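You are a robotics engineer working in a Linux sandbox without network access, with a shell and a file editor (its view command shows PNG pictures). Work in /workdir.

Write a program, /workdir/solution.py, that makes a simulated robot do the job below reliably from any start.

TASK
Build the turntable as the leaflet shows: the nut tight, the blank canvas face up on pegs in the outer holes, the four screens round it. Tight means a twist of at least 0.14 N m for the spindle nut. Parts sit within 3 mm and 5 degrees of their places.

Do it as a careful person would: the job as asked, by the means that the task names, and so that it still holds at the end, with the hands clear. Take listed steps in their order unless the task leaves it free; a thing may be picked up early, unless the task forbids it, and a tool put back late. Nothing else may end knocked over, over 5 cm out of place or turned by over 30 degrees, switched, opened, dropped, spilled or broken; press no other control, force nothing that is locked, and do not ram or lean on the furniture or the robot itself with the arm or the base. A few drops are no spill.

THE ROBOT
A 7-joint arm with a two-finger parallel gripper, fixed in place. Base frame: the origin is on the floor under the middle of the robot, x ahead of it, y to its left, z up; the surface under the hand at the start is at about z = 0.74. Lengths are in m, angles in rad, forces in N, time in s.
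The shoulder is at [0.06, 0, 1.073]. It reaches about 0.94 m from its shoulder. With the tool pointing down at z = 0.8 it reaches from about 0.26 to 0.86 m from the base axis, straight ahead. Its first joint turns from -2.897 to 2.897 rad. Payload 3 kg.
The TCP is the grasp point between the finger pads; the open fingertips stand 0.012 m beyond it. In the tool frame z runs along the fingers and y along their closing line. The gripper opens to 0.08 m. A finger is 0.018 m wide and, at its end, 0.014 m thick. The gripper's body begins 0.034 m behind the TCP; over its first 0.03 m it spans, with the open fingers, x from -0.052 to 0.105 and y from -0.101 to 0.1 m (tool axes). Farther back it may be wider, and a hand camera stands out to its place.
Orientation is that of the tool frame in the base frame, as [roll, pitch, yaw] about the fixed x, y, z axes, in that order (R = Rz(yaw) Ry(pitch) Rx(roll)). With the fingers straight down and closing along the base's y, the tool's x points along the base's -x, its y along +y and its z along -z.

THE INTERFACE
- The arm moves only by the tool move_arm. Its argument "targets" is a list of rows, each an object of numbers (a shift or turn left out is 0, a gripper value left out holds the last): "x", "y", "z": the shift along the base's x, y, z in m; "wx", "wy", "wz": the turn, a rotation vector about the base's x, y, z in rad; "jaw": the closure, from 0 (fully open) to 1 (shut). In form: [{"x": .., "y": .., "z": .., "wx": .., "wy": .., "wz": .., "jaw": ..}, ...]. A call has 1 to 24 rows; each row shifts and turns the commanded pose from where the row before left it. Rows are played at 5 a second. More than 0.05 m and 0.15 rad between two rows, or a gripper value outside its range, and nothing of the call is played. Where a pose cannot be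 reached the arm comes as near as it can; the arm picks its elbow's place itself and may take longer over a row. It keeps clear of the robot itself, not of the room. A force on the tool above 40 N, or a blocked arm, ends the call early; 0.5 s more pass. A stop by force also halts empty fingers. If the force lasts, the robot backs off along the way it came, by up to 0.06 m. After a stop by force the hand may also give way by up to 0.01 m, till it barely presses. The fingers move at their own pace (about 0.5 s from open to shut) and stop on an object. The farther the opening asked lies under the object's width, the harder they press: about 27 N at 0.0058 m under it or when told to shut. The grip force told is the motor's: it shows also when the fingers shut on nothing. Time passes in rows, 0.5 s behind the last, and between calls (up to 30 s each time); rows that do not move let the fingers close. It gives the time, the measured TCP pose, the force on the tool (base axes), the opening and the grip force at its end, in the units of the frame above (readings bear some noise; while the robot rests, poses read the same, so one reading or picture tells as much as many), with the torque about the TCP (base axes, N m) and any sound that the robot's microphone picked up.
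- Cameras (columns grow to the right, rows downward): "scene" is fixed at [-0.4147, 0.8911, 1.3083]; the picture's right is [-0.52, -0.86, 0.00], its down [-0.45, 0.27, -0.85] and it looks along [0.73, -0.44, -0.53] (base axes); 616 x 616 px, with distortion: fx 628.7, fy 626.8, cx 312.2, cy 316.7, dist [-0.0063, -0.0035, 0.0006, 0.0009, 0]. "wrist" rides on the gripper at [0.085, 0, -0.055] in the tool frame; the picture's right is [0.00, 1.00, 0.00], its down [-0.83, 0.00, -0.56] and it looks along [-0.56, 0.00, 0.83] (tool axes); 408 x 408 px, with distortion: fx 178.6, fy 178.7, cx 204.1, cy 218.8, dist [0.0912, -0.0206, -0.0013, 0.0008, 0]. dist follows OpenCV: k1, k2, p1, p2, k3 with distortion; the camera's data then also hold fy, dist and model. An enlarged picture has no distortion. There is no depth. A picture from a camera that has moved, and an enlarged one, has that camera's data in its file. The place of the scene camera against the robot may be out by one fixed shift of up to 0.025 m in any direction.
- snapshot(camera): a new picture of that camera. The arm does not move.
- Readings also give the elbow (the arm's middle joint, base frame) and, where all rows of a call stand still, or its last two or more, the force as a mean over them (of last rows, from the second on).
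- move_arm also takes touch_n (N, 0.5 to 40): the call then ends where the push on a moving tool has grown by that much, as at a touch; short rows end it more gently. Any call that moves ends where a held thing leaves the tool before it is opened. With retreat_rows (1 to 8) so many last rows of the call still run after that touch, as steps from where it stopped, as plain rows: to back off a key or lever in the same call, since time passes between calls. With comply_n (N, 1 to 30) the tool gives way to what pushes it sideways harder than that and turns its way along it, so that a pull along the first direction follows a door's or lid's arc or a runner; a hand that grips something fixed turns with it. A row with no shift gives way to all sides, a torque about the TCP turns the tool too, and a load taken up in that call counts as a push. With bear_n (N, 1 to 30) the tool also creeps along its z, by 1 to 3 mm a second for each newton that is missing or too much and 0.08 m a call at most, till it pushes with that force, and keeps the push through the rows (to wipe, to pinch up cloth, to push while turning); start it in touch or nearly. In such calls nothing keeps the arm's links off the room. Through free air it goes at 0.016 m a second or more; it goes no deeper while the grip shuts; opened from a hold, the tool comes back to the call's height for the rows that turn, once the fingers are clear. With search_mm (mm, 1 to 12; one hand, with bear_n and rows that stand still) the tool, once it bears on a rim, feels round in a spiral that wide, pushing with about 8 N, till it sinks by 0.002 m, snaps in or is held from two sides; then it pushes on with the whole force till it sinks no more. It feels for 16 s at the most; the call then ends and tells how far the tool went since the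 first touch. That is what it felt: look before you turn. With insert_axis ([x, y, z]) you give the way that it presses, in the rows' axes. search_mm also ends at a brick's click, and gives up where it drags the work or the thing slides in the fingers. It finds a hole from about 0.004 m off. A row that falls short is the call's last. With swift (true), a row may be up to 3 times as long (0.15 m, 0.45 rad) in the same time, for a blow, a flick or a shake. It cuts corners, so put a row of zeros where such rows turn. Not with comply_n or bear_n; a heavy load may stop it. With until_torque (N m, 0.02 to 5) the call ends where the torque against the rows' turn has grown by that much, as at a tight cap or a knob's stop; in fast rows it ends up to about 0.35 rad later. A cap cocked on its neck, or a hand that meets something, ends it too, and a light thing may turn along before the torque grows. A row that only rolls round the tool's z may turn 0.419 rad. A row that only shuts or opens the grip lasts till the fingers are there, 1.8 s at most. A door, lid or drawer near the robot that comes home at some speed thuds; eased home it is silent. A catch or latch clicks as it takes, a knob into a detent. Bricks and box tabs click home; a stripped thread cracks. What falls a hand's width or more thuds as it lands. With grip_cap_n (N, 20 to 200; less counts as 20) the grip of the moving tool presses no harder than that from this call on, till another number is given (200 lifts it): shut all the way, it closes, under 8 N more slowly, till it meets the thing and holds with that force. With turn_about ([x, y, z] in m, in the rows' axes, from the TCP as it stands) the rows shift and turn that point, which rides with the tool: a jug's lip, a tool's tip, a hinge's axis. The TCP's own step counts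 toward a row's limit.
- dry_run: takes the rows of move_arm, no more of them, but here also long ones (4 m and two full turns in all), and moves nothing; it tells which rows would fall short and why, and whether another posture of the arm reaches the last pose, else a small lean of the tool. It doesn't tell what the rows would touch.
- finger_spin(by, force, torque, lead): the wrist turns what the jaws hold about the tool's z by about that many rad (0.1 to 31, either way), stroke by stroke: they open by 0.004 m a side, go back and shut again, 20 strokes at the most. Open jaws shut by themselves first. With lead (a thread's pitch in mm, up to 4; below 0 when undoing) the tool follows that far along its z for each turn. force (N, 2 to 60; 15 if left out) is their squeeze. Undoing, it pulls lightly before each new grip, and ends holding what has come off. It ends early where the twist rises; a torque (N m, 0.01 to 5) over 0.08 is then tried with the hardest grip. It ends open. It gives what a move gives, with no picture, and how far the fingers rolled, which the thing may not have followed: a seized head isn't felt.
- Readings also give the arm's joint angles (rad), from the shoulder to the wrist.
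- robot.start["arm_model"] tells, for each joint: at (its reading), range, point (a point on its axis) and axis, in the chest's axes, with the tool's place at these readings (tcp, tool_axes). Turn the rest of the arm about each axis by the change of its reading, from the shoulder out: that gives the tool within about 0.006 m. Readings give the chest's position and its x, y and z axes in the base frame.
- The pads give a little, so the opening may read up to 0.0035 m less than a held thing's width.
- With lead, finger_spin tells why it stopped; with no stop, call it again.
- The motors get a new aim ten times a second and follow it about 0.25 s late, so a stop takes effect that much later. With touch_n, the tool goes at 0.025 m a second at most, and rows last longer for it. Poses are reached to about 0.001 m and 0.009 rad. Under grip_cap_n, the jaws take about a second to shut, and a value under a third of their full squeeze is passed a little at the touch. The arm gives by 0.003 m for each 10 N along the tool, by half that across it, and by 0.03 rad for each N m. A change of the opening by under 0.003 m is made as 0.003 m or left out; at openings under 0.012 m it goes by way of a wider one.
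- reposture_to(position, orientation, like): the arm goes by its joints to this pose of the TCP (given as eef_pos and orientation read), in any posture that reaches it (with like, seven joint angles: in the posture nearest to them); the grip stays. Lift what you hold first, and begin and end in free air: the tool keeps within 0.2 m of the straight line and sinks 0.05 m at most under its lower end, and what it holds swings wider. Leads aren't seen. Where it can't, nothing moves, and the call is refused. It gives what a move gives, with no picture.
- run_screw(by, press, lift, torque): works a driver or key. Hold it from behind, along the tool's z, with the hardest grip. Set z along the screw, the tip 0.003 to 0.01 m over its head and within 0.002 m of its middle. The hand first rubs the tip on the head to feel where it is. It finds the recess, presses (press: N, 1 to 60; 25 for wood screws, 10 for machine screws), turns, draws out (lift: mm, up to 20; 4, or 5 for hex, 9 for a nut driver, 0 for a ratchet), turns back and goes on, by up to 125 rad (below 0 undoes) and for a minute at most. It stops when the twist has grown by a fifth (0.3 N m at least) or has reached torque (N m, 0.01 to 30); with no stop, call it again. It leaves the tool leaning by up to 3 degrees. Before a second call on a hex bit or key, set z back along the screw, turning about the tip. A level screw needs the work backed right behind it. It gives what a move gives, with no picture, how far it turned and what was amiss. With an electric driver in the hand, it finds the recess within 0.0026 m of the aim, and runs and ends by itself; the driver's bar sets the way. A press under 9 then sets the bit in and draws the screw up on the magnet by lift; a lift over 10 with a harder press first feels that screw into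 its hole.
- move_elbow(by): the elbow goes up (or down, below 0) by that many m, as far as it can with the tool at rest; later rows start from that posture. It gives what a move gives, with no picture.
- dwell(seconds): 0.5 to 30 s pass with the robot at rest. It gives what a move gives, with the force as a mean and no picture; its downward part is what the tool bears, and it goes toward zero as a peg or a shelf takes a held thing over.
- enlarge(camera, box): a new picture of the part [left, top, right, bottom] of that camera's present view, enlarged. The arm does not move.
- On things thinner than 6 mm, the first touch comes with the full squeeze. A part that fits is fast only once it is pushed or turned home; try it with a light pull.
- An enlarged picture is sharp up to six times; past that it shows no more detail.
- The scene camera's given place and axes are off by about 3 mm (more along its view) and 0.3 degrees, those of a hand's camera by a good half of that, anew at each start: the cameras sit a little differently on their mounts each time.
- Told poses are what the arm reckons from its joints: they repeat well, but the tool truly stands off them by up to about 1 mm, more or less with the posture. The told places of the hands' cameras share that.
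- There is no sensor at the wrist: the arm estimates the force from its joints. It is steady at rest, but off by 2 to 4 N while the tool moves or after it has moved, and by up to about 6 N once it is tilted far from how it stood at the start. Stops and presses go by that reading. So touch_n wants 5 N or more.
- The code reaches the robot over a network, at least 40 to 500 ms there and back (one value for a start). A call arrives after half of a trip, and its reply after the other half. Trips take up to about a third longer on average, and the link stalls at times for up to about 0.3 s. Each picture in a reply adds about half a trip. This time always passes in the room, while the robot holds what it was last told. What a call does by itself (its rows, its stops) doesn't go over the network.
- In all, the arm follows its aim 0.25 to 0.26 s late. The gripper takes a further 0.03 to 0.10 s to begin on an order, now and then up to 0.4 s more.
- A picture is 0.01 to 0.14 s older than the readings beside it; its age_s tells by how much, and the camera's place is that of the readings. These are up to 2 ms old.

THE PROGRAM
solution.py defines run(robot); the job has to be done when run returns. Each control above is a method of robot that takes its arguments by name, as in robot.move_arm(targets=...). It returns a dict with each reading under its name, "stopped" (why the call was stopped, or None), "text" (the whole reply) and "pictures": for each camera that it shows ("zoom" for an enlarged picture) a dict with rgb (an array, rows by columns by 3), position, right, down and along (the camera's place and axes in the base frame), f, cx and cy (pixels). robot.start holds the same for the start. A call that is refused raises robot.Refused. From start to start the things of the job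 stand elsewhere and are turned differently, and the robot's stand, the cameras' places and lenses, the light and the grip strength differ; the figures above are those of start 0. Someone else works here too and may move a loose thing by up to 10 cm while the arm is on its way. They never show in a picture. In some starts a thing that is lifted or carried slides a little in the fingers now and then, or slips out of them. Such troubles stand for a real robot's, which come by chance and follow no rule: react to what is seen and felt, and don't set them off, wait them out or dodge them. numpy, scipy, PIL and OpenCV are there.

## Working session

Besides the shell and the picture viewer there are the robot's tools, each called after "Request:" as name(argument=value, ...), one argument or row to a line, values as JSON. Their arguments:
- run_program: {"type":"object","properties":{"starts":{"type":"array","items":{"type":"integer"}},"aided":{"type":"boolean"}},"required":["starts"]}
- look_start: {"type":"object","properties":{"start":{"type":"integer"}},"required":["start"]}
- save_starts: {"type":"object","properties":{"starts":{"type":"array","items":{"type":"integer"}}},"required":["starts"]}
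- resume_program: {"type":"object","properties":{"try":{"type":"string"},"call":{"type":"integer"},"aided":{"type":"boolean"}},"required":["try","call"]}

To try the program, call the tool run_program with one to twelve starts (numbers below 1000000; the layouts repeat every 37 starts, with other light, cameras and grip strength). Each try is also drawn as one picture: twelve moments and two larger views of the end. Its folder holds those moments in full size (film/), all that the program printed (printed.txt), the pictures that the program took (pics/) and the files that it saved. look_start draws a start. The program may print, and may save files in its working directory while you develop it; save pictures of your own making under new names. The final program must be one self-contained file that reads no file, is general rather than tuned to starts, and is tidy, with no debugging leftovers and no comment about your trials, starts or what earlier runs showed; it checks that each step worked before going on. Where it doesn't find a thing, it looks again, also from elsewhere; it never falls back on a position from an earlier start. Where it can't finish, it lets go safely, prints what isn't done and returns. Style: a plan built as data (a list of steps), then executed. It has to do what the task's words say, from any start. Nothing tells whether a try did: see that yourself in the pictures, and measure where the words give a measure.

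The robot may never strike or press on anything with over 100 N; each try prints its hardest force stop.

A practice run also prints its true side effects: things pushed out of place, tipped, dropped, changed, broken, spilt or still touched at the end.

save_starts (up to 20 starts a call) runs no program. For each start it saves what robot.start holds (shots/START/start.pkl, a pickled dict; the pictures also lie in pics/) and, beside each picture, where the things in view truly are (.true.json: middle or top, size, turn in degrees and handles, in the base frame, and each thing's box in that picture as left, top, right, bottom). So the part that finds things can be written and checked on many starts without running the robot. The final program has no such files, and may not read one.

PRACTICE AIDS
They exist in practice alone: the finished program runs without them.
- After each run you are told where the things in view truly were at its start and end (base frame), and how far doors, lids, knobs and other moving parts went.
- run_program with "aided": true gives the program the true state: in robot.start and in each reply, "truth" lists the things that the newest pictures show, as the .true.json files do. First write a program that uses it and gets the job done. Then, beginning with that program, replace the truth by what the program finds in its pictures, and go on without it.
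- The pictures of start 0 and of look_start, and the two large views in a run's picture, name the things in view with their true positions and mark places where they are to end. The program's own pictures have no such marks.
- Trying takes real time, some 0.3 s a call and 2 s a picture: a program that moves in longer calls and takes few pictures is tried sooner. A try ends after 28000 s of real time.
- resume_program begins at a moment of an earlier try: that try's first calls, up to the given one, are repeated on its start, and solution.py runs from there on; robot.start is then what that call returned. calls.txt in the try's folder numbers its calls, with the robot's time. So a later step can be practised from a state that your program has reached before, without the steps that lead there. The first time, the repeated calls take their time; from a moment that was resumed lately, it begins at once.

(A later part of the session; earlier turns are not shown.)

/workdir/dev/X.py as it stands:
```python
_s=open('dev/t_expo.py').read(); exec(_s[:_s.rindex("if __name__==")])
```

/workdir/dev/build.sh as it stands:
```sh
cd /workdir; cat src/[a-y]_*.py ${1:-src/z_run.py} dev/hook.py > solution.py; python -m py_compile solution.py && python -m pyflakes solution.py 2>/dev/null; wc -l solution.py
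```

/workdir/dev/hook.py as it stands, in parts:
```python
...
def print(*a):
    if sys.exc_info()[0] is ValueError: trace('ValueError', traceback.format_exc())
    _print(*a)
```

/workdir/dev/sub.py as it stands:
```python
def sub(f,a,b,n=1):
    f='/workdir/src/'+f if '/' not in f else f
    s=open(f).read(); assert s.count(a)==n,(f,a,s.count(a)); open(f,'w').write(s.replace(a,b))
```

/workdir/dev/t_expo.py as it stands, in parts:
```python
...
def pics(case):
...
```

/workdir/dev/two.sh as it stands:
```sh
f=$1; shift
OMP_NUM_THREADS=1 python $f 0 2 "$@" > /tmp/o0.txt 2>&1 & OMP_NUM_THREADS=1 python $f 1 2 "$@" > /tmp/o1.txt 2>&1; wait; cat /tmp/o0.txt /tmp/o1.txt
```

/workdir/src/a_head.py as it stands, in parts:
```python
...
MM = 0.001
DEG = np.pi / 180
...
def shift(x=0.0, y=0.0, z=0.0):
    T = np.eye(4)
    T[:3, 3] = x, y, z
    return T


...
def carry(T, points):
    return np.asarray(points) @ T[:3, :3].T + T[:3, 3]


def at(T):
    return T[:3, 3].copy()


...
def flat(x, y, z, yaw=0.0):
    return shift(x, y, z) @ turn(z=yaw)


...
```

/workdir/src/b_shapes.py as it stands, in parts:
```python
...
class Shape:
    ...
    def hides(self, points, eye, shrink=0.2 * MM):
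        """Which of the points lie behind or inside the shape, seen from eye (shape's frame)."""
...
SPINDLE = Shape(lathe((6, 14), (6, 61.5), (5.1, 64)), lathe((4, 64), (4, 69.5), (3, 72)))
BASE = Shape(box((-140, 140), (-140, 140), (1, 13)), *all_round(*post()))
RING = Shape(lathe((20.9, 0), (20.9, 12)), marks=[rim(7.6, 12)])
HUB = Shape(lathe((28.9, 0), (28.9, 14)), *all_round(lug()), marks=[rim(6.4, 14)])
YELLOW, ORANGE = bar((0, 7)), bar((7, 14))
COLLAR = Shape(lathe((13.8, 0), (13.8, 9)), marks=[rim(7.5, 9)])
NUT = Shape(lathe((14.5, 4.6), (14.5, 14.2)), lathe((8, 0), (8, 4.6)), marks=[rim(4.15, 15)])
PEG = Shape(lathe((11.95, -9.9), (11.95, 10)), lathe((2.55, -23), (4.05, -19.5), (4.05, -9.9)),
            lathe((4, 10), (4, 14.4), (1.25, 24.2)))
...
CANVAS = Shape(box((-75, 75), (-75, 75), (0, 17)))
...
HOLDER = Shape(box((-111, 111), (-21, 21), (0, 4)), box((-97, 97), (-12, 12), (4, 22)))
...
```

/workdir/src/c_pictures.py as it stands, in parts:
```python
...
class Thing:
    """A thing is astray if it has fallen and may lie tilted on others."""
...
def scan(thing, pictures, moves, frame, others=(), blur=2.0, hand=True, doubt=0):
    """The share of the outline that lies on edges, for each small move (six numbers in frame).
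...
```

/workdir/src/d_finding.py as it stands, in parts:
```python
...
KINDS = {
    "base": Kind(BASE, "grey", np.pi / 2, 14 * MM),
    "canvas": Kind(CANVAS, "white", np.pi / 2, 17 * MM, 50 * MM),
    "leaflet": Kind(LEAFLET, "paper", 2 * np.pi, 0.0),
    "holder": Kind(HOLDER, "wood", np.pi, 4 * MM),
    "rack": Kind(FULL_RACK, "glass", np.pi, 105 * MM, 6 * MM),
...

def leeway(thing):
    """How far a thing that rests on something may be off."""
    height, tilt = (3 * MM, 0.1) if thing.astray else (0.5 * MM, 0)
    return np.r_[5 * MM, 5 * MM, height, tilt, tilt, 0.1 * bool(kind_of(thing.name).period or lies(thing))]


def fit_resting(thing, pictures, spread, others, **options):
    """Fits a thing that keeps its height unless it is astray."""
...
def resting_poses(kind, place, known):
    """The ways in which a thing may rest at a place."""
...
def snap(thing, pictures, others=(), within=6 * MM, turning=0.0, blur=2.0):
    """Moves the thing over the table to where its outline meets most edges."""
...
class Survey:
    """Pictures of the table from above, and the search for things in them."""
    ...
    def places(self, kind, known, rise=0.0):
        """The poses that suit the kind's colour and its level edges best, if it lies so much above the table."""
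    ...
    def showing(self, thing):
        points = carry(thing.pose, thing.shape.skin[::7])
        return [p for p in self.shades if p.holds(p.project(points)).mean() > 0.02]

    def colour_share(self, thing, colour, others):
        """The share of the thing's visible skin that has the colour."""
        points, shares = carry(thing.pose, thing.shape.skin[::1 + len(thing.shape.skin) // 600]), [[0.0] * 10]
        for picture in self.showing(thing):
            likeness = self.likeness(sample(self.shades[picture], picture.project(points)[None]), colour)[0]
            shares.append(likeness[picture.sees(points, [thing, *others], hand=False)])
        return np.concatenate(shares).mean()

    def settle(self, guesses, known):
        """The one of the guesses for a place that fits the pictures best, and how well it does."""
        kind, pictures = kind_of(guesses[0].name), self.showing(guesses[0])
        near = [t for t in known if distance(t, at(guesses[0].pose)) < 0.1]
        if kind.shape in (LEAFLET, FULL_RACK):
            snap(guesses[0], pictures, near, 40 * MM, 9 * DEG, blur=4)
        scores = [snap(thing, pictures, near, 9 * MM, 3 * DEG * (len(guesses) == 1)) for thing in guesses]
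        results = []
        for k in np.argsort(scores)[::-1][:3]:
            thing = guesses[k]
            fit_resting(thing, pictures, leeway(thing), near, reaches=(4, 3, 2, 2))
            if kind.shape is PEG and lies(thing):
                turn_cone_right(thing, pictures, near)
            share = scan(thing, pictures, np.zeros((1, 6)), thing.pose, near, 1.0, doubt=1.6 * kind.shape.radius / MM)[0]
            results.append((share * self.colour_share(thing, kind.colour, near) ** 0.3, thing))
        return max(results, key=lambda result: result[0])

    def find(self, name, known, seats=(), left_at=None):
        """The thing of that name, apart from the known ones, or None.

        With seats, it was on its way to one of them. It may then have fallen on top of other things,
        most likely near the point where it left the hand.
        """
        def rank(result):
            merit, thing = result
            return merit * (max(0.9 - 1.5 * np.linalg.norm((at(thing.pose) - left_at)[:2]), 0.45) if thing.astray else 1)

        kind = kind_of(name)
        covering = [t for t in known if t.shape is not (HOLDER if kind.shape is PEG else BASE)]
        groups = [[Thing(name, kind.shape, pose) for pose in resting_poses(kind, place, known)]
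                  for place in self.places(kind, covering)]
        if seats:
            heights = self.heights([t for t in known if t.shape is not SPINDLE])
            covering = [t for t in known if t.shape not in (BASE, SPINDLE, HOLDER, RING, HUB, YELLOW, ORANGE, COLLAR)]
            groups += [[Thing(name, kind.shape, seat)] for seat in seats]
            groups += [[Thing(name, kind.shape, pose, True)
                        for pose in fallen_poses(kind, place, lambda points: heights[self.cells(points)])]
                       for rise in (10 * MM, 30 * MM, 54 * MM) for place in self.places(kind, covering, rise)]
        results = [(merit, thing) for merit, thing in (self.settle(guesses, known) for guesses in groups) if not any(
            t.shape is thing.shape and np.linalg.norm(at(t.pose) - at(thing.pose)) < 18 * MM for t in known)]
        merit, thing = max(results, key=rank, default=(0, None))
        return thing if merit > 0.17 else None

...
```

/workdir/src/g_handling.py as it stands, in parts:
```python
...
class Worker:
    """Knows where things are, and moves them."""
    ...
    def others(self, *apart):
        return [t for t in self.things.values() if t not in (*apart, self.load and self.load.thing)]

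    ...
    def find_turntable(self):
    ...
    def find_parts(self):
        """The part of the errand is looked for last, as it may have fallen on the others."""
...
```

View /workdir/dev/m.png

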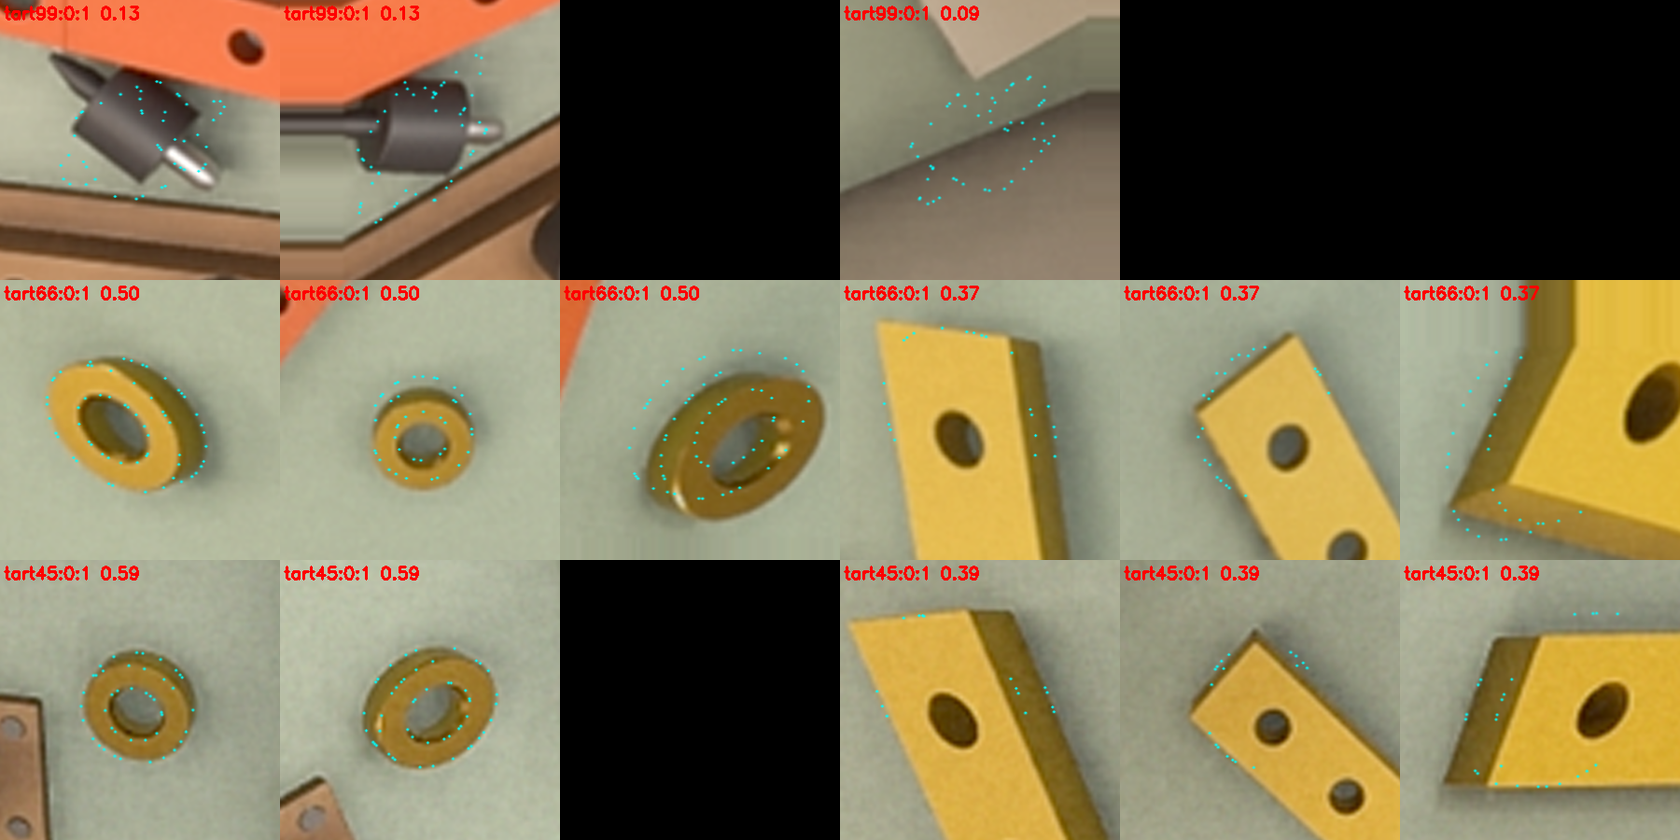

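```bash
cd /workdir; cat > /tmp/t99.py <<'E'
exec(open('dev/X.py').read())
P,T=pics('034_start99:0:1')
w=Worker.__new__(Worker); w.things={}; w.mounted=[]; w.load=None; w.errand='',[]; w.left_at=np.zeros(3)
w.survey=s=Survey(P); w.find_turntable(); w.find_parts()
known=w.others(); kind=KINDS['peg']; print([(at(t.pose),t.pose[:3,2]) for t in T if t.shape is PEG])
for place in s.places(kind,[t for t in known if t.shape is not HOLDER]):
    print(at(place))
    if np.linalg.norm(at(place)[:2]-(.5836,.2882))<.03:
        G=[Thing('peg',PEG,p) for p in resting_poses(kind,place,known)]; pics_=s.showing(G[0])
        for g in G:
            sc=snap(g,pics_,known,9*MM); a=at(g.pose); fit_resting(g,pics_,leeway(g),known,reaches=(4,3,2,2))
            print('  ',f'{sc:.2f}',a,g.pose[:2,2],f'{scan(g,pics_,np.zeros((1,6)),g.pose,known,1.0,doubt=19)[0]:.2f} {s.colour_share(g,"black",known):.2f}')
E
OMP_NUM_THREADS=1 python /tmp/t99.py
```

```text
[(array([0.608, 0.458, 0.763]), array([0., 0., 1.])), (array([0.658, 0.44 , 0.763]), array([0., 0., 1.])), (array([0.598, 0.333, 0.772]), array([0., 0., 1.])), (array([0.58 , 0.284, 0.752]), array([ 0.1219, -0.9925,  0.    ]))]
[0.578 0.283 0.763]
   0.24 [0.5762 0.283  0.763 ] [-0. -0.] 0.11 0.63
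   0.19 [0.5816 0.2866 0.752 ] [0.9999 0.0115] 0.13 0.50
   0.11 [0.5798 0.292  0.752 ] [0.9605 0.2783] 0.10 0.50
   0.15 [0.5798 0.292  0.752 ] [0.8129 0.5825] 0.12 0.48
   0.16 [0.5762 0.2758 0.752 ] [0.6228 0.7824] 0.24 0.48
   0.20 [0.578 0.292 0.752] [0.323  0.9464] 0.17 0.49
   0.19 [0.5798 0.2848 0.752 ] [-0.0731  0.9973] 0.29 0.62
   0.17 [0.578 0.283 0.752] [-0.2036  0.979 ] 0.23 0.55
   0.13 [0.5708 0.2794 0.752 ] [-0.6269  0.7791] 0.09 0.49
   0.11 [0.569  0.2758 0.752 ] [-0.8038  0.5949] 0.06 0.38
   0.21 [0.5852 0.2884 0.752 ] [-0.9639  0.2662] 0.17 0.47
[0.836 0.625 0.763]
[0.695 0.772 0.763]
[0.782 0.679 0.763]
[0.797 0.667 0.763]
[0.824 0.64  0.763]
[0.809 0.652 0.763]
[0.77  0.694 0.763]
```

```bash
cd /workdir; PYTHONPATH=dev python - <<'E'
from sub import sub
sub('d_finding.py','''        scores = [snap(thing, pictures, near, 9 * MM, 3 * DEG * (len(guesses) == 1)) for thing in guesses]
        results = []
        for k in np.argsort(scores)[::-1][:3]:''','''        scores = [snap(thing, pictures, near, 9 * MM, 3 * DEG * (len(guesses) == 1))
                  * self.colour_share(thing, kind.colour, near) for thing in guesses]
        results = []
        for k in np.argsort(scores)[::-1][:4]:''')
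sub('d_finding.py','''        results = [(merit, thing) for merit, thing in (self.settle(guesses, known) for guesses in groups) if not any(
            t.shape is thing.shape and np.linalg.norm(at(t.pose) - at(thing.pose)) < 18 * MM for t in known)]
''','''        results = [(merit, thing) for merit, thing in (self.settle(guesses, known) for guesses in groups)
                   if not any(clashes(thing, other) for other in known)]
''')
sub('d_finding.py','''def leeway(thing):''','''def clashes(thing, other):
    """Whether a thing would take up much of the room of another."""
    middle = thing.shape.skin.mean(0)
    core = carry(inv(other.pose) @ thing.pose, middle + 0.8 * (thing.shape.skin[::3] - middle))
    twins = thing.shape is other.shape and np.linalg.norm(at(thing.pose) - at(other.pose)) < 18 * MM
    return twins or other.shape.hides(core, core + 1e-6).mean() > 0.5


def leeway(thing):''')
E
cat > /tmp/t_cl.py <<'E'
exec(open('dev/V.py').read())
z=lambda h,y=0:flat(0,0,h*MM,y)
T=[Thing('base',BASE,z(0)),Thing('sp',SPINDLE,z(0)),Thing('ring',RING,z(14)),Thing('hub',HUB,z(26)),Thing('y',YELLOW,z(40)),Thing('o',ORANGE,z(40,np.pi/2)),Thing('c',COLLAR,z(54)),Thing('n',NUT,z(64)),Thing('p',PEG,shift(.08,0,.064)),Thing('cv',CANVAS,z(74)),Thing('h',HOLDER,shift(1)),Thing('p',PEG,shift(1.027,0,.032)),Thing('fc',COLLAR,shift(.087,0,.04))]
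for a in T:
  for b in T:
    m=a.shape.skin.mean(0); core=carry(inv(b.pose)@a.pose,m+.8*(a.shape.skin[::3]-m)); v=b.shape.hides(core,core+1e-6).mean()
    if v>.05: print(a.name,b.name,round(v,2),end='; ')
E
python /tmp/t_cl.py; sh dev/two.sh dev/t_survey.py 034_start99 032_start66 036_start45 034_start92 029_start62 028_start18 036_start106 028_start31 | cut -c1-120
```

```text
base base 0.21; sp sp 0.96; sp ring 0.15; sp hub 0.29; sp y 0.14; sp o 0.14; sp c 0.18; sp n 0.05; ring sp 0.07; ring ring 1.0; hub hub 0.79; hub y 0.08; hub o 0.09; y y 0.91; o o 0.91; c sp 0.12; c c 1.0; n n 1.0; n cv 0.4; p y 0.1; p p 0.99; p fc 0.05; cv cv 1.0; h h 0.9; p h 0.1; p p 0.99; fc y 0.92; fc fc 1.0; 034_start99   34s peg true 0.26 false 0.09 ranks 00000004100 low 0.38 rack false 0.28 orange leaf [  16. -245.] 13 [0.42
036_start45   32s peg true 0.42 false 0.08 ranks 00000000010 low 0.38 rack false 0.39 collar leaf [ -31. -280.] 5 [0.4, 
029_start62   34s peg true 0.29 false 0.12 ranks 00000004010 low 0.38 rack false 0.26 orange leaf [  14. -245.] 13 [0.4,
036_start106  36s peg true 0.38 false 0.27 ranks 20000003010 low 0.29 leafle false 0.29 yellow leaf [ -84. -192.] 7 [0.1
032_start66   35s peg true 0.32 false 0.06 ranks 00000004000 low 0.33 leafle false 0.37 collar leaf [  90. -247.] -11 [0
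034_start92   34s peg true 0.28 false 0.07 ranks 00000203110 low 0.35 rack false 0.27 orange leaf [  17. -291.] -4 [0.37
028_start18   33s peg true 0.30 false 0.09 ranks 00000303110 low 0.35 rack false 0.26 yellow leaf [  19. -293.] -4 [0.4,
028_start31   29s peg true 0.36 false 0.28 ranks 00000001210 low 0.26 orange false 0.22 canvas leaf [ 120. -197.] -2 [0.
```

```bash
cd /workdir; sh dev/build.sh; python -c "import solution"; sed -n 253,253p runs/036_start106/trace.txt | cut -c1-220; cat dev/sumrun.py
```

```text
2095 solution.py
1140.7 c795     move_arm {'stopped': 'stopped in row 2: the force on the tool changed by as much a'} tcp [0.1376 0.556  0.8018] F [-0.3, -2.4, 0.2] w 0.0587
# usage: sumrun.py NNN : notable lines of each try
import glob,sys,re
for d in sorted(glob.glob(f'/workdir/runs/{sys.argv[1]}*')):
    print('==',d.split('/')[-1]); n=0
    for l in open(d+'/trace.txt'):
        m=re.search(r'c\d+ (\w+) ([a-z 0-9]+) p\d+ sh ([\d.]+) d \[(.*?)\] \[(.*?)\]',l); show=False
        if m:
            t=[abs(float(x)) for x in m[4].split()]; r=[abs(float(x)) for x in m[5].split()]
            n+=m[1]=='see_load'
            show=float(m[3])<.36 or (m[1]=='see_load' and (max(t)>1.8 or max(r)>1.5)) or (m[1] in('aim','sits') and (max(t)>2.5 or max(r)>2.5) and m[2]!='canvas') or max(t)>6
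            l=re.sub(r' at \[.*?\]','',l)
        elif ' follow p' in l: show=max(abs(float(x)) for x in re.findall(r'(?:by|base|err) (-?[\d.]+)',l))>2.4
        elif 'lower left' in l: show=float(l.split()[-1])>1.8
        elif 'stopped' in l: show='changed by as much' not in l and 'torque asked' not in l; l=l.replace("move_arm {'stopped': ",'')
        elif '!!' in l or 'Error' in l or 'cpu' in l or 'move_aside' in l: show=True
        if show: print(re.sub(r' +',' ',l.strip())[:150])
```

Request:
run_program(
  starts=[106,102,10,238,9,216,222,242],
  aided=true,
)

```text
start 106: the program ran to its end; ended at 1104 s after 713 calls; force stops 0; side effects: none; picture: runs/043_start106/film.png
truly, at the start (base frame, m): turntable base middle [0.413, 0.431, 0.776], turned -136.0 degrees; slide ring middle [0.445, 0.156, 0.746], turned -122.0 degrees; hub middle [0.51, 0.236, 0.756], turned -126.0 degrees; yellow arm middle [0.543, 0.112, 0.747], turned 33.0 degrees; orange arm middle [0.614, 0.08, 0.747], turned 43.0 degrees; brass collar middle [0.593, -0.023, 0.744], turned 11.0 degrees; canvas peg middle [0.676, 0.341, 0.763], turned 21.0 degrees; canvas peg middle [0.714, 0.287, 0.752], turned 137.0 degrees; canvas peg middle [0.77, 0.277, 0.752], turned 135.0 degrees; canvas peg middle [0.708, 0.017, 0.763], turned -5.0 degrees; blank canvas middle [0.214, 0.561, 0.798], turned -45.0 degrees; splash screen middle [0.063, 0.712, 0.799], turned 45.0 degrees; splash screen middle [0.086, 0.689, 0.799], turned 45.0 degrees; splash screen middle [0.11, 0.665, 0.799], turned 45.0 degrees; splash screen middle [0.131, 0.644, 0.799], turned 45.0 degrees; spindle nut middle [0.764, 0.12, 0.748], turned -126.0 degrees
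truly, at the end (base frame, m): turntable base middle [0.413, 0.431, 0.776], turned -136.0 degrees; yellow arm middle [0.413, 0.43, 0.787], turned 46.0 degrees; orange arm middle [0.413, 0.43, 0.787], turned 136.0 degrees; canvas peg middle [0.357, 0.373, 0.804], turned 112.0 degrees; canvas peg middle [0.47, 0.374, 0.804], turned -97.0 degrees; canvas peg middle [0.356, 0.486, 0.804], turned -88.0 degrees; canvas peg middle [0.468, 0.488, 0.804], turned -4.0 degrees; blank canvas middle [0.413, 0.431, 0.822], turned -134.0 degrees; splash screen middle [0.325, 0.343, 0.807], turned 134.0 degrees; splash screen middle [0.327, 0.52, 0.807], turned 44.0 degrees; splash screen middle [0.5, 0.342, 0.807], turned 44.0 degrees; splash screen middle [0.502, 0.517, 0.807], turned -46.0 degrees; leaflet middle [0.655, 0.6, 0.873], turned -39.0 degrees
yellow arm in the hub: the yellow arm is not where it was

start 102: the program ran to its end; ended at 982 s after 684 calls; force stops 0; side effects: none; picture: runs/043_start102/film.png
truly, at the start (base frame, m): turntable base middle [0.323, 0.474, 0.776], turned -42.0 degrees; slide ring middle [0.635, 0.463, 0.746], turned 96.0 degrees; hub middle [0.674, 0.181, 0.756], turned 6.0 degrees; yellow arm middle [0.479, 0.318, 0.747], turned 42.0 degrees; orange arm middle [0.549, 0.207, 0.747], turned 32.0 degrees; brass collar middle [0.587, 0.15, 0.744], turned 111.0 degrees; canvas peg middle [0.551, 0.524, 0.763], turned -30.0 degrees; canvas peg middle [0.556, 0.304, 0.763], turned 37.0 degrees; canvas peg middle [0.668, 0.333, 0.772], turned -45.0 degrees; canvas peg middle [0.793, 0.386, 0.763], turned 85.0 degrees; blank canvas middle [0.179, 0.667, 0.798], turned -45.0 degrees; splash screen middle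 [0.028, 0.818, 0.799], turned 45.0 degrees; splash screen middle [0.05, 0.795, 0.799], turned 45.0 degrees; splash screen middle [0.074, 0.771, 0.799], turned 45.0 degrees; splash screen middle [0.095, 0.75, 0.799], turned 45.0 degrees; spindle nut middle [0.611, 0.027, 0.748], turned -101.0 degrees
truly, at the end (base frame, m): turntable base middle [0.323, 0.474, 0.776], turned -42.0 degrees; yellow arm middle [0.323, 0.473, 0.787], turned 49.0 degrees; orange arm middle [0.323, 0.473, 0.787], turned 140.0 degrees; canvas peg middle [0.384, 0.421, 0.804], turned 96.0 degrees; canvas peg middle [0.375, 0.534, 0.804], turned 86.0 degrees; canvas peg middle [0.27, 0.412, 0.804], turned 4.0 degrees; canvas peg middle [0.262, 0.525, 0.804], turned -136.0 degrees; blank canvas middle [0.323, 0.472, 0.822], turned -130.0 degrees; splash screen middle [0.241, 0.381, 0.807], turned 139.0 degrees; splash screen middle [0.416, 0.391, 0.807], turned 48.0 degrees; splash screen middle [0.23, 0.556, 0.807], turned 48.0 degrees; splash screen middle [0.405, 0.567, 0.807], turned 138.0 degrees; leaflet middle [0.603, 0.741, 0.873], turned -44.0 degrees
orange arm across it: a move ended early: stopped in row 3: the held thing left the tool; the commanded pose is now the measured one

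start 10: the program ran to its end; ended at 1101 s after 632 calls; force stops 0; side effects: none; picture: runs/043_start10/film.png
truly, at the start (base frame, m): turntable base middle [0.351, 0.509, 0.776], turned -46.0 degrees; slide ring middle [0.324, 0.249, 0.746], turned 34.0 degrees; hub middle [0.49, 0.321, 0.756], turned 161.0 degrees; yellow arm middle [0.503, 0.216, 0.747], turned 41.0 degrees; orange arm middle [0.699, 0.115, 0.747], turned 23.0 degrees; brass collar middle [0.526, 0.034, 0.744], turned -67.0 degrees; canvas peg middle [0.216, 0.355, 0.763], turned 62.0 degrees; canvas peg middle [0.638, 0.417, 0.763], turned -20.0 degrees; canvas peg middle [0.727, 0.444, 0.763], turned -134.0 degrees; canvas peg middle [0.72, 0.306, 0.763], turned 19.0 degrees; blank canvas middle [0.144, 0.631, 0.798], turned -45.0 degrees; splash screen middle [-0.008, 0.783, 0.799], turned 45.0 degrees; splash screen middle [0.015, 0.76, 0.799], turned 45.0 degrees; splash screen middle [0.039, 0.736, 0.799], turned 45.0 degrees; splash screen middle [0.06, 0.715, 0.799], turned 45.0 degrees; spindle nut middle [0.75, 0.354, 0.748], turned 146.0 degrees
truly, at the end (base frame, m): turntable base middle [0.351, 0.509, 0.776], turned -46.0 degrees; yellow arm middle [0.351, 0.509, 0.787], turned 45.0 degrees; orange arm middle [0.351, 0.509, 0.787], turned 134.0 degrees; canvas peg middle [0.294, 0.453, 0.804], turned 77.0 degrees; canvas peg middle [0.406, 0.451, 0.804], turned 86.0 degrees; canvas peg middle [0.295, 0.566, 0.804], turned -30.0 degrees; canvas peg middle [0.408, 0.566, 0.804], turned 49.0 degrees; blank canvas middle [0.35, 0.51, 0.822], turned -135.0 degrees; splash screen middle [0.437, 0.42, 0.807], turned 44.0 degrees; splash screen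 middle [0.26, 0.424, 0.807], turned 134.0 degrees; splash screen middle [0.265, 0.599, 0.807], turned 44.0 degrees; splash screen middle [0.44, 0.595, 0.807], turned 134.0 degrees; leaflet middle [0.602, 0.67, 0.873], turned -49.0 degrees

start 238: the program ran to its end; ended at 1080 s after 765 calls; force stops 0; side effects: none; picture: runs/043_start238/film.png
truly, at the start (base frame, m): turntable base middle [0.401, 0.372, 0.776], turned -47.0 degrees; slide ring middle [0.714, 0.063, 0.746], turned -158.0 degrees; hub middle [0.552, 0.229, 0.756], turned -86.0 degrees; yellow arm middle [0.563, 0.121, 0.747], turned 47.0 degrees; orange arm middle [0.607, 0.091, 0.747], turned 45.0 degrees; brass collar middle [0.633, -0.067, 0.744], turned 86.0 degrees; canvas peg middle [0.592, 0.433, 0.763], turned 27.0 degrees; canvas peg middle [0.675, 0.42, 0.763], turned -80.0 degrees; canvas peg middle [0.759, 0.332, 0.763], turned 69.0 degrees; canvas peg middle [0.585, -0.044, 0.763], turned 139.0 degrees; blank canvas middle [0.214, 0.561, 0.798], turned -45.0 degrees; splash screen middle [0.063, 0.712, 0.799], turned 45.0 degrees; splash screen middle [0.086, 0.689, 0.799], turned 45.0 degrees; splash screen middle [0.11, 0.665, 0.799], turned 45.0 degrees; splash screen middle [0.131, 0.644, 0.799], turned 45.0 degrees; spindle nut middle [0.656, 0.024, 0.748], turned 133.0 degrees
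truly, at the end (base frame, m): turntable base middle [0.401, 0.372, 0.776], turned -47.0 degrees; yellow arm middle [0.401, 0.372, 0.787], turned 41.0 degrees; orange arm middle [0.401, 0.372, 0.787], turned 132.0 degrees; canvas peg middle [0.461, 0.425, 0.804], turned 23.0 degrees; canvas peg middle [0.454, 0.312, 0.804], turned -22.0 degrees; canvas peg middle [0.347, 0.431, 0.804], turned 161.0 degrees; canvas peg middle [0.341, 0.319, 0.804], turned -165.0 degrees; blank canvas middle [0.402, 0.372, 0.822], turned -138.0 degrees; splash screen middle [0.31, 0.288, 0.807], turned 132.0 degrees; splash screen middle [0.485, 0.28, 0.807], turned 43.0 degrees; splash screen middle [0.317, 0.463, 0.807], turned 43.0 degrees; splash screen middle [0.492, 0.456, 0.807], turned -47.0 degrees; leaflet middle [0.547, 0.706, 0.873], turned -54.0 degrees
peg 4 in an outer hole: a move ended early: the held thing left the tool; the commanded pose is now the measured one
peg 4 in an outer hole: a move ended early: stopped in row 3: the held thing left the tool; the commanded pose is now the measured one

start 9: the program ran to its end; ended at 349 s after 242 calls; force stops 0; side effects: spin collar on the floor; picture: runs/043_start9/film.png
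truly, at the start (base frame, m): turntable base middle [0.538, 0.147, 0.776], turned 88.0 degrees; slide ring middle [0.342, -0.089, 0.746], turned -84.0 degrees; hub middle [0.467, -0.089, 0.756], turned -20.0 degrees; yellow arm middle [0.783, -0.288, 0.747], turned 157.0 degrees; orange arm middle [0.437, -0.2, 0.747], turned -5.0 degrees; brass collar middle [0.341, 0.0, 0.744], turned -174.0 degrees; canvas peg middle [0.347, 0.113, 0.763], turned 13.0 degrees; canvas peg middle [0.717, -0.166, 0.763], turned -111.0 degrees; canvas peg middle [0.608, -0.187, 0.772], turned -90.0 degrees; canvas peg middle [0.449, -0.27, 0.763], turned 154.0 degrees; blank canvas middle [0.498, 0.395, 0.798], turned -90.0 degrees; splash screen middle [0.498, 0.609, 0.799], turned 0.0 degrees; splash screen middle [0.498, 0.577, 0.799], turned 0.0 degrees; splash screen middle [0.498, 0.543, 0.799], turned 0.0 degrees; splash screen middle [0.498, 0.513, 0.799], turned 0.0 degrees; spindle nut middle [0.38, -0.331, 0.748], turned 1.0 degrees
truly, at the end (base frame, m): turntable base middle [0.538, 0.146, 0.776], turned 88.0 degrees; slide ring middle [0.538, 0.146, 0.76], turned -49.0 degrees; hub middle [0.538, 0.146, 0.782], turned -1.0 degrees; yellow arm middle [0.538, 0.146, 0.787], turned 179.0 degrees; orange arm middle [0.538, 0.146, 0.787], turned 89.0 degrees; brass collar middle [0.771, -0.955, 0.014], turned -61.0 degrees; canvas peg middle [0.347, 0.113, 0.763], turned 13.0 degrees; canvas peg middle [0.717, -0.166, 0.763], turned -111.0 degrees; canvas peg middle [0.608, -0.187, 0.772], turned -90.0 degrees; canvas peg middle [0.449, -0.27, 0.763], turned 154.0 degrees; blank canvas middle [0.498, 0.395, 0.798], turned -90.0 degrees; splash screen middle [0.498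, 0.609, 0.799], turned 0.0 degrees; splash screen middle [0.498, 0.577, 0.799], turned 0.0 degrees; splash screen middle [0.498, 0.543, 0.799], turned 0.0 degrees; splash screen middle [0.498, 0.513, 0.799], turned 0.0 degrees; spindle nut middle [0.38, -0.331, 0.748], turned 1.0 degrees
collar on the cross: the hand does not get to its place
collar on the cross: the hand does not get to its place
collar on the cross: the hand does not get to its place
collar on the cross: the hand does not get to its place
collar on the cross: the hand does not get to its place
Not done: collar on the cross; nut tight; measure the base after the nut; peg 1 in an outer hole; peg 2 in an outer hole; peg 3 in an outer hole; peg 4 in an outer hole; cross square to the base; canvas on the pegs; canvas between the cones; cross still square; find the screens; screen 1 in its slots; screen 2 in its slots; screen 3 in its slots; screen 4 in its slots; last look

start 216: the program ran to its end; ended at 952 s after 646 calls; force stops 0; side effects: none; picture: runs/043_start216/film.png
truly, at the start (base frame, m): turntable base middle [0.635, -0.025, 0.776], turned 0.0 degrees; slide ring middle [0.573, -0.232, 0.746], turned -61.0 degrees; hub middle [0.663, -0.217, 0.756], turned -179.0 degrees; yellow arm middle [0.579, -0.331, 0.747], turned -21.0 degrees; orange arm middle [0.746, -0.528, 0.747], turned -7.0 degrees; brass collar middle [0.501, -0.503, 0.744], turned -168.0 degrees; canvas peg middle [0.498, -0.236, 0.763], turned 54.0 degrees; canvas peg middle [0.758, -0.283, 0.772], turned -90.0 degrees; canvas peg middle [0.758, -0.337, 0.772], turned -90.0 degrees; canvas peg middle [0.86, -0.391, 0.763], turned -136.0 degrees; blank canvas middle [0.648, 0.245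, 0.798], turned -90.0 degrees; splash screen middle [0.648, 0.459, 0.799], turned 0.0 degrees; splash screen middle [0.648, 0.427, 0.799], turned 0.0 degrees; splash screen middle [0.648, 0.393, 0.799], turned 0.0 degrees; splash screen middle [0.648, 0.363, 0.799], turned 0.0 degrees; spindle nut middle [0.698, -0.449, 0.748], turned 157.0 degrees
truly, at the end (base frame, m): turntable base middle [0.635, -0.025, 0.776], turned 0.0 degrees; slide ring middle [0.635, -0.025, 0.76], turned -46.0 degrees; hub middle [0.635, -0.025, 0.782], turned 179.0 degrees; yellow arm middle [0.634, -0.025, 0.787], turned -1.0 degrees; orange arm middle [0.635, -0.025, 0.787], turned 89.0 degrees; brass collar middle [0.635, -0.025, 0.798], turned 87.0 degrees; canvas peg middle [0.555, -0.024, 0.804], turned -7.0 degrees; canvas peg middle [0.714, -0.026, 0.804], turned -91.0 degrees; canvas peg middle [0.633, -0.105, 0.804], turned 7.0 degrees; canvas peg middle [0.811, -0.383, 0.752], turned 164.0 degrees; blank canvas middle [0.648, 0.245, 0.798], turned -90.0 degrees; splash screen middle [0.648, 0.459, 0.799], turned 0.0 degrees; splash screen middle [0.648, 0.427, 0.799], turned 0.0 degrees; splash screen middle [0.648, 0.393, 0.799], turned 0.0 degrees; splash screen middle [0.648, 0.363, 0.799], turned 0.0 degrees; spindle nut middle [0.635, -0.025, 0.812], turned -168.0 degrees
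peg 3 in an outer hole: a move ended early: the held thing left the tool; the commanded pose is now the measured one
peg 3 in an outer hole: the hand cannot get to where it would look from
peg 4 in an outer hole: the hand cannot get to where it would look from
peg 4 in an outer hole: the hand cannot get to where it would look from
peg 4 in an outer hole: the hand cannot get to where it would look from
peg 4 in an outer hole: the hand cannot get to where it would look from
peg 4 in an outer hole: the hand cannot get to where it would look from
Not done: peg 4 in an outer hole; cross square to the base; canvas on the pegs; canvas between the cones; cross still square; find the screens; screen 1 in its slots; screen 2 in its slots; screen 3 in its slots; screen 4 in its slots; last look

start 222: the program ran to its end; ended at 972 s after 630 calls; force stops 0; side effects: none; picture: runs/043_start222/film.png
truly, at the start (base frame, m): turntable base middle [0.369, 0.457, 0.776], turned -46.0 degrees; slide ring middle [0.48, 0.196, 0.746], turned -50.0 degrees; hub middle [0.51, 0.266, 0.756], turned -142.0 degrees; yellow arm middle [0.525, 0.147, 0.747], turned 45.0 degrees; orange arm middle [0.581, 0.132, 0.747], turned 45.0 degrees; brass collar middle [0.653, 0.103, 0.744], turned -114.0 degrees; canvas peg middle [0.399, 0.215, 0.763], turned -146.0 degrees; canvas peg middle [0.39, 0.159, 0.763], turned 123.0 degrees; canvas peg middle [0.735, 0.268, 0.752], turned 136.0 degrees; canvas peg middle [0.614, -0.034, 0.763], turned -145.0 degrees; blank canvas middle [0.179, 0.596, 0.798], turned -45.0 degrees; splash screen middle [0.028, 0.747, 0.799], turned 45.0 degrees; splash screen middle [0.05, 0.725, 0.799], turned 45.0 degrees; splash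 screen middle [0.074, 0.701, 0.799], turned 45.0 degrees; splash screen middle [0.095, 0.68, 0.799], turned 45.0 degrees; spindle nut middle [0.609, 0.044, 0.748], turned 77.0 degrees
truly, at the end (base frame, m): turntable base middle [0.369, 0.457, 0.776], turned -46.0 degrees; yellow arm middle [0.369, 0.458, 0.787], turned 45.0 degrees; orange arm middle [0.369, 0.458, 0.787], turned 135.0 degrees; canvas peg middle [0.313, 0.401, 0.804], turned -176.0 degrees; canvas peg middle [0.426, 0.4, 0.804], turned -148.0 degrees; canvas peg middle [0.313, 0.514, 0.804], turned -69.0 degrees; canvas peg middle [0.426, 0.514, 0.804], turned -176.0 degrees; blank canvas middle [0.37, 0.457, 0.822], turned -135.0 degrees; splash screen middle [0.281, 0.371, 0.807], turned 134.0 degrees; splash screen middle [0.456, 0.368, 0.807], turned 44.0 degrees; splash screen middle [0.283, 0.547, 0.807], turned 44.0 degrees; splash screen middle [0.458, 0.544, 0.807], turned -46.0 degrees; leaflet middle [0.55, 0.722, 0.873], turned -54.0 degrees

start 242: the program ran to its end; ended at 1073 s after 625 calls; force stops 0; side effects: none; picture: runs/043_start242/film.png
truly, at the start (base frame, m): turntable base middle [0.273, 0.405, 0.776], turned -45.0 degrees; slide ring middle [0.41, 0.265, 0.746], turned -64.0 degrees; hub middle [0.672, 0.39, 0.756], turned 34.0 degrees; yellow arm middle [0.456, 0.154, 0.747], turned 52.0 degrees; orange arm middle [0.65, 0.067, 0.747], turned -129.0 degrees; brass collar middle [0.509, 0.116, 0.744], turned -138.0 degrees; canvas peg middle [0.345, 0.147, 0.763], turned -21.0 degrees; canvas peg middle [0.586, 0.447, 0.763], turned -16.0 degrees; canvas peg middle [0.495, -0.003, 0.763], turned -29.0 degrees; canvas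 peg middle [0.71, 0.226, 0.763], turned -43.0 degrees; blank canvas middle [0.108, 0.596, 0.798], turned -45.0 degrees; splash screen middle [-0.043, 0.747, 0.799], turned 45.0 degrees; splash screen middle [-0.02, 0.725, 0.799], turned 45.0 degrees; splash screen middle [0.004, 0.701, 0.799], turned 45.0 degrees; splash screen middle [0.025, 0.68, 0.799], turned 45.0 degrees; spindle nut middle [0.528, 0.042, 0.748], turned -176.0 degrees
truly, at the end (base frame, m): turntable base middle [0.273, 0.405, 0.776], turned -45.0 degrees; yellow arm middle [0.273, 0.405, 0.787], turned 134.0 degrees; orange arm middle [0.273, 0.405, 0.787], turned -135.0 degrees; canvas peg middle [0.33, 0.462, 0.804], turned 23.0 degrees; canvas peg middle [0.217, 0.462, 0.804], turned -2.0 degrees; canvas peg middle [0.329, 0.348, 0.804], turned 75.0 degrees; canvas peg middle [0.216, 0.349, 0.804], turned -14.0 degrees; blank canvas middle [0.274, 0.405, 0.822], turned -135.0 degrees; splash screen middle [0.184, 0.317, 0.807], turned 135.0 degrees; splash screen middle [0.361, 0.318, 0.807], turned 45.0 degrees; splash screen middle [0.361, 0.493, 0.807], turned 135.0 degrees; splash screen middle [0.186, 0.493, 0.807], turned 45.0 degrees; leaflet middle [0.437, 0.748, 0.873], turned -44.0 degrees
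```

```bash
cd /workdir && ls && wc -l src/*.py && python dev/sumrun.py 043_start9 | head -80
```

```text
__pycache__
dev
pics
runs
shots
solution.py
src
start0
    91 src/a_head.py
   145 src/b_shapes.py
   195 src/c_pictures.py
   349 src/d_finding.py
   193 src/e_arm.py
   166 src/f_planning.py
   396 src/g_handling.py
   221 src/h_building.py
   144 src/i_canvas.py
    69 src/j_screens.py
    40 src/z_run.py
  2009 total
== 043_start9
236.1 c174 lower left 16.9
301.8 c208 !! travel the hand does not get to its place
343.5 c236 'stopped in row 22: the arm was blocked (hand on something ou'} tcp [0.5725 0.1606 0.9466] F [-2.4, 2.4, 2.1] w 0.0265
348.8 c240 cpu 57.078118847 rss 401
```

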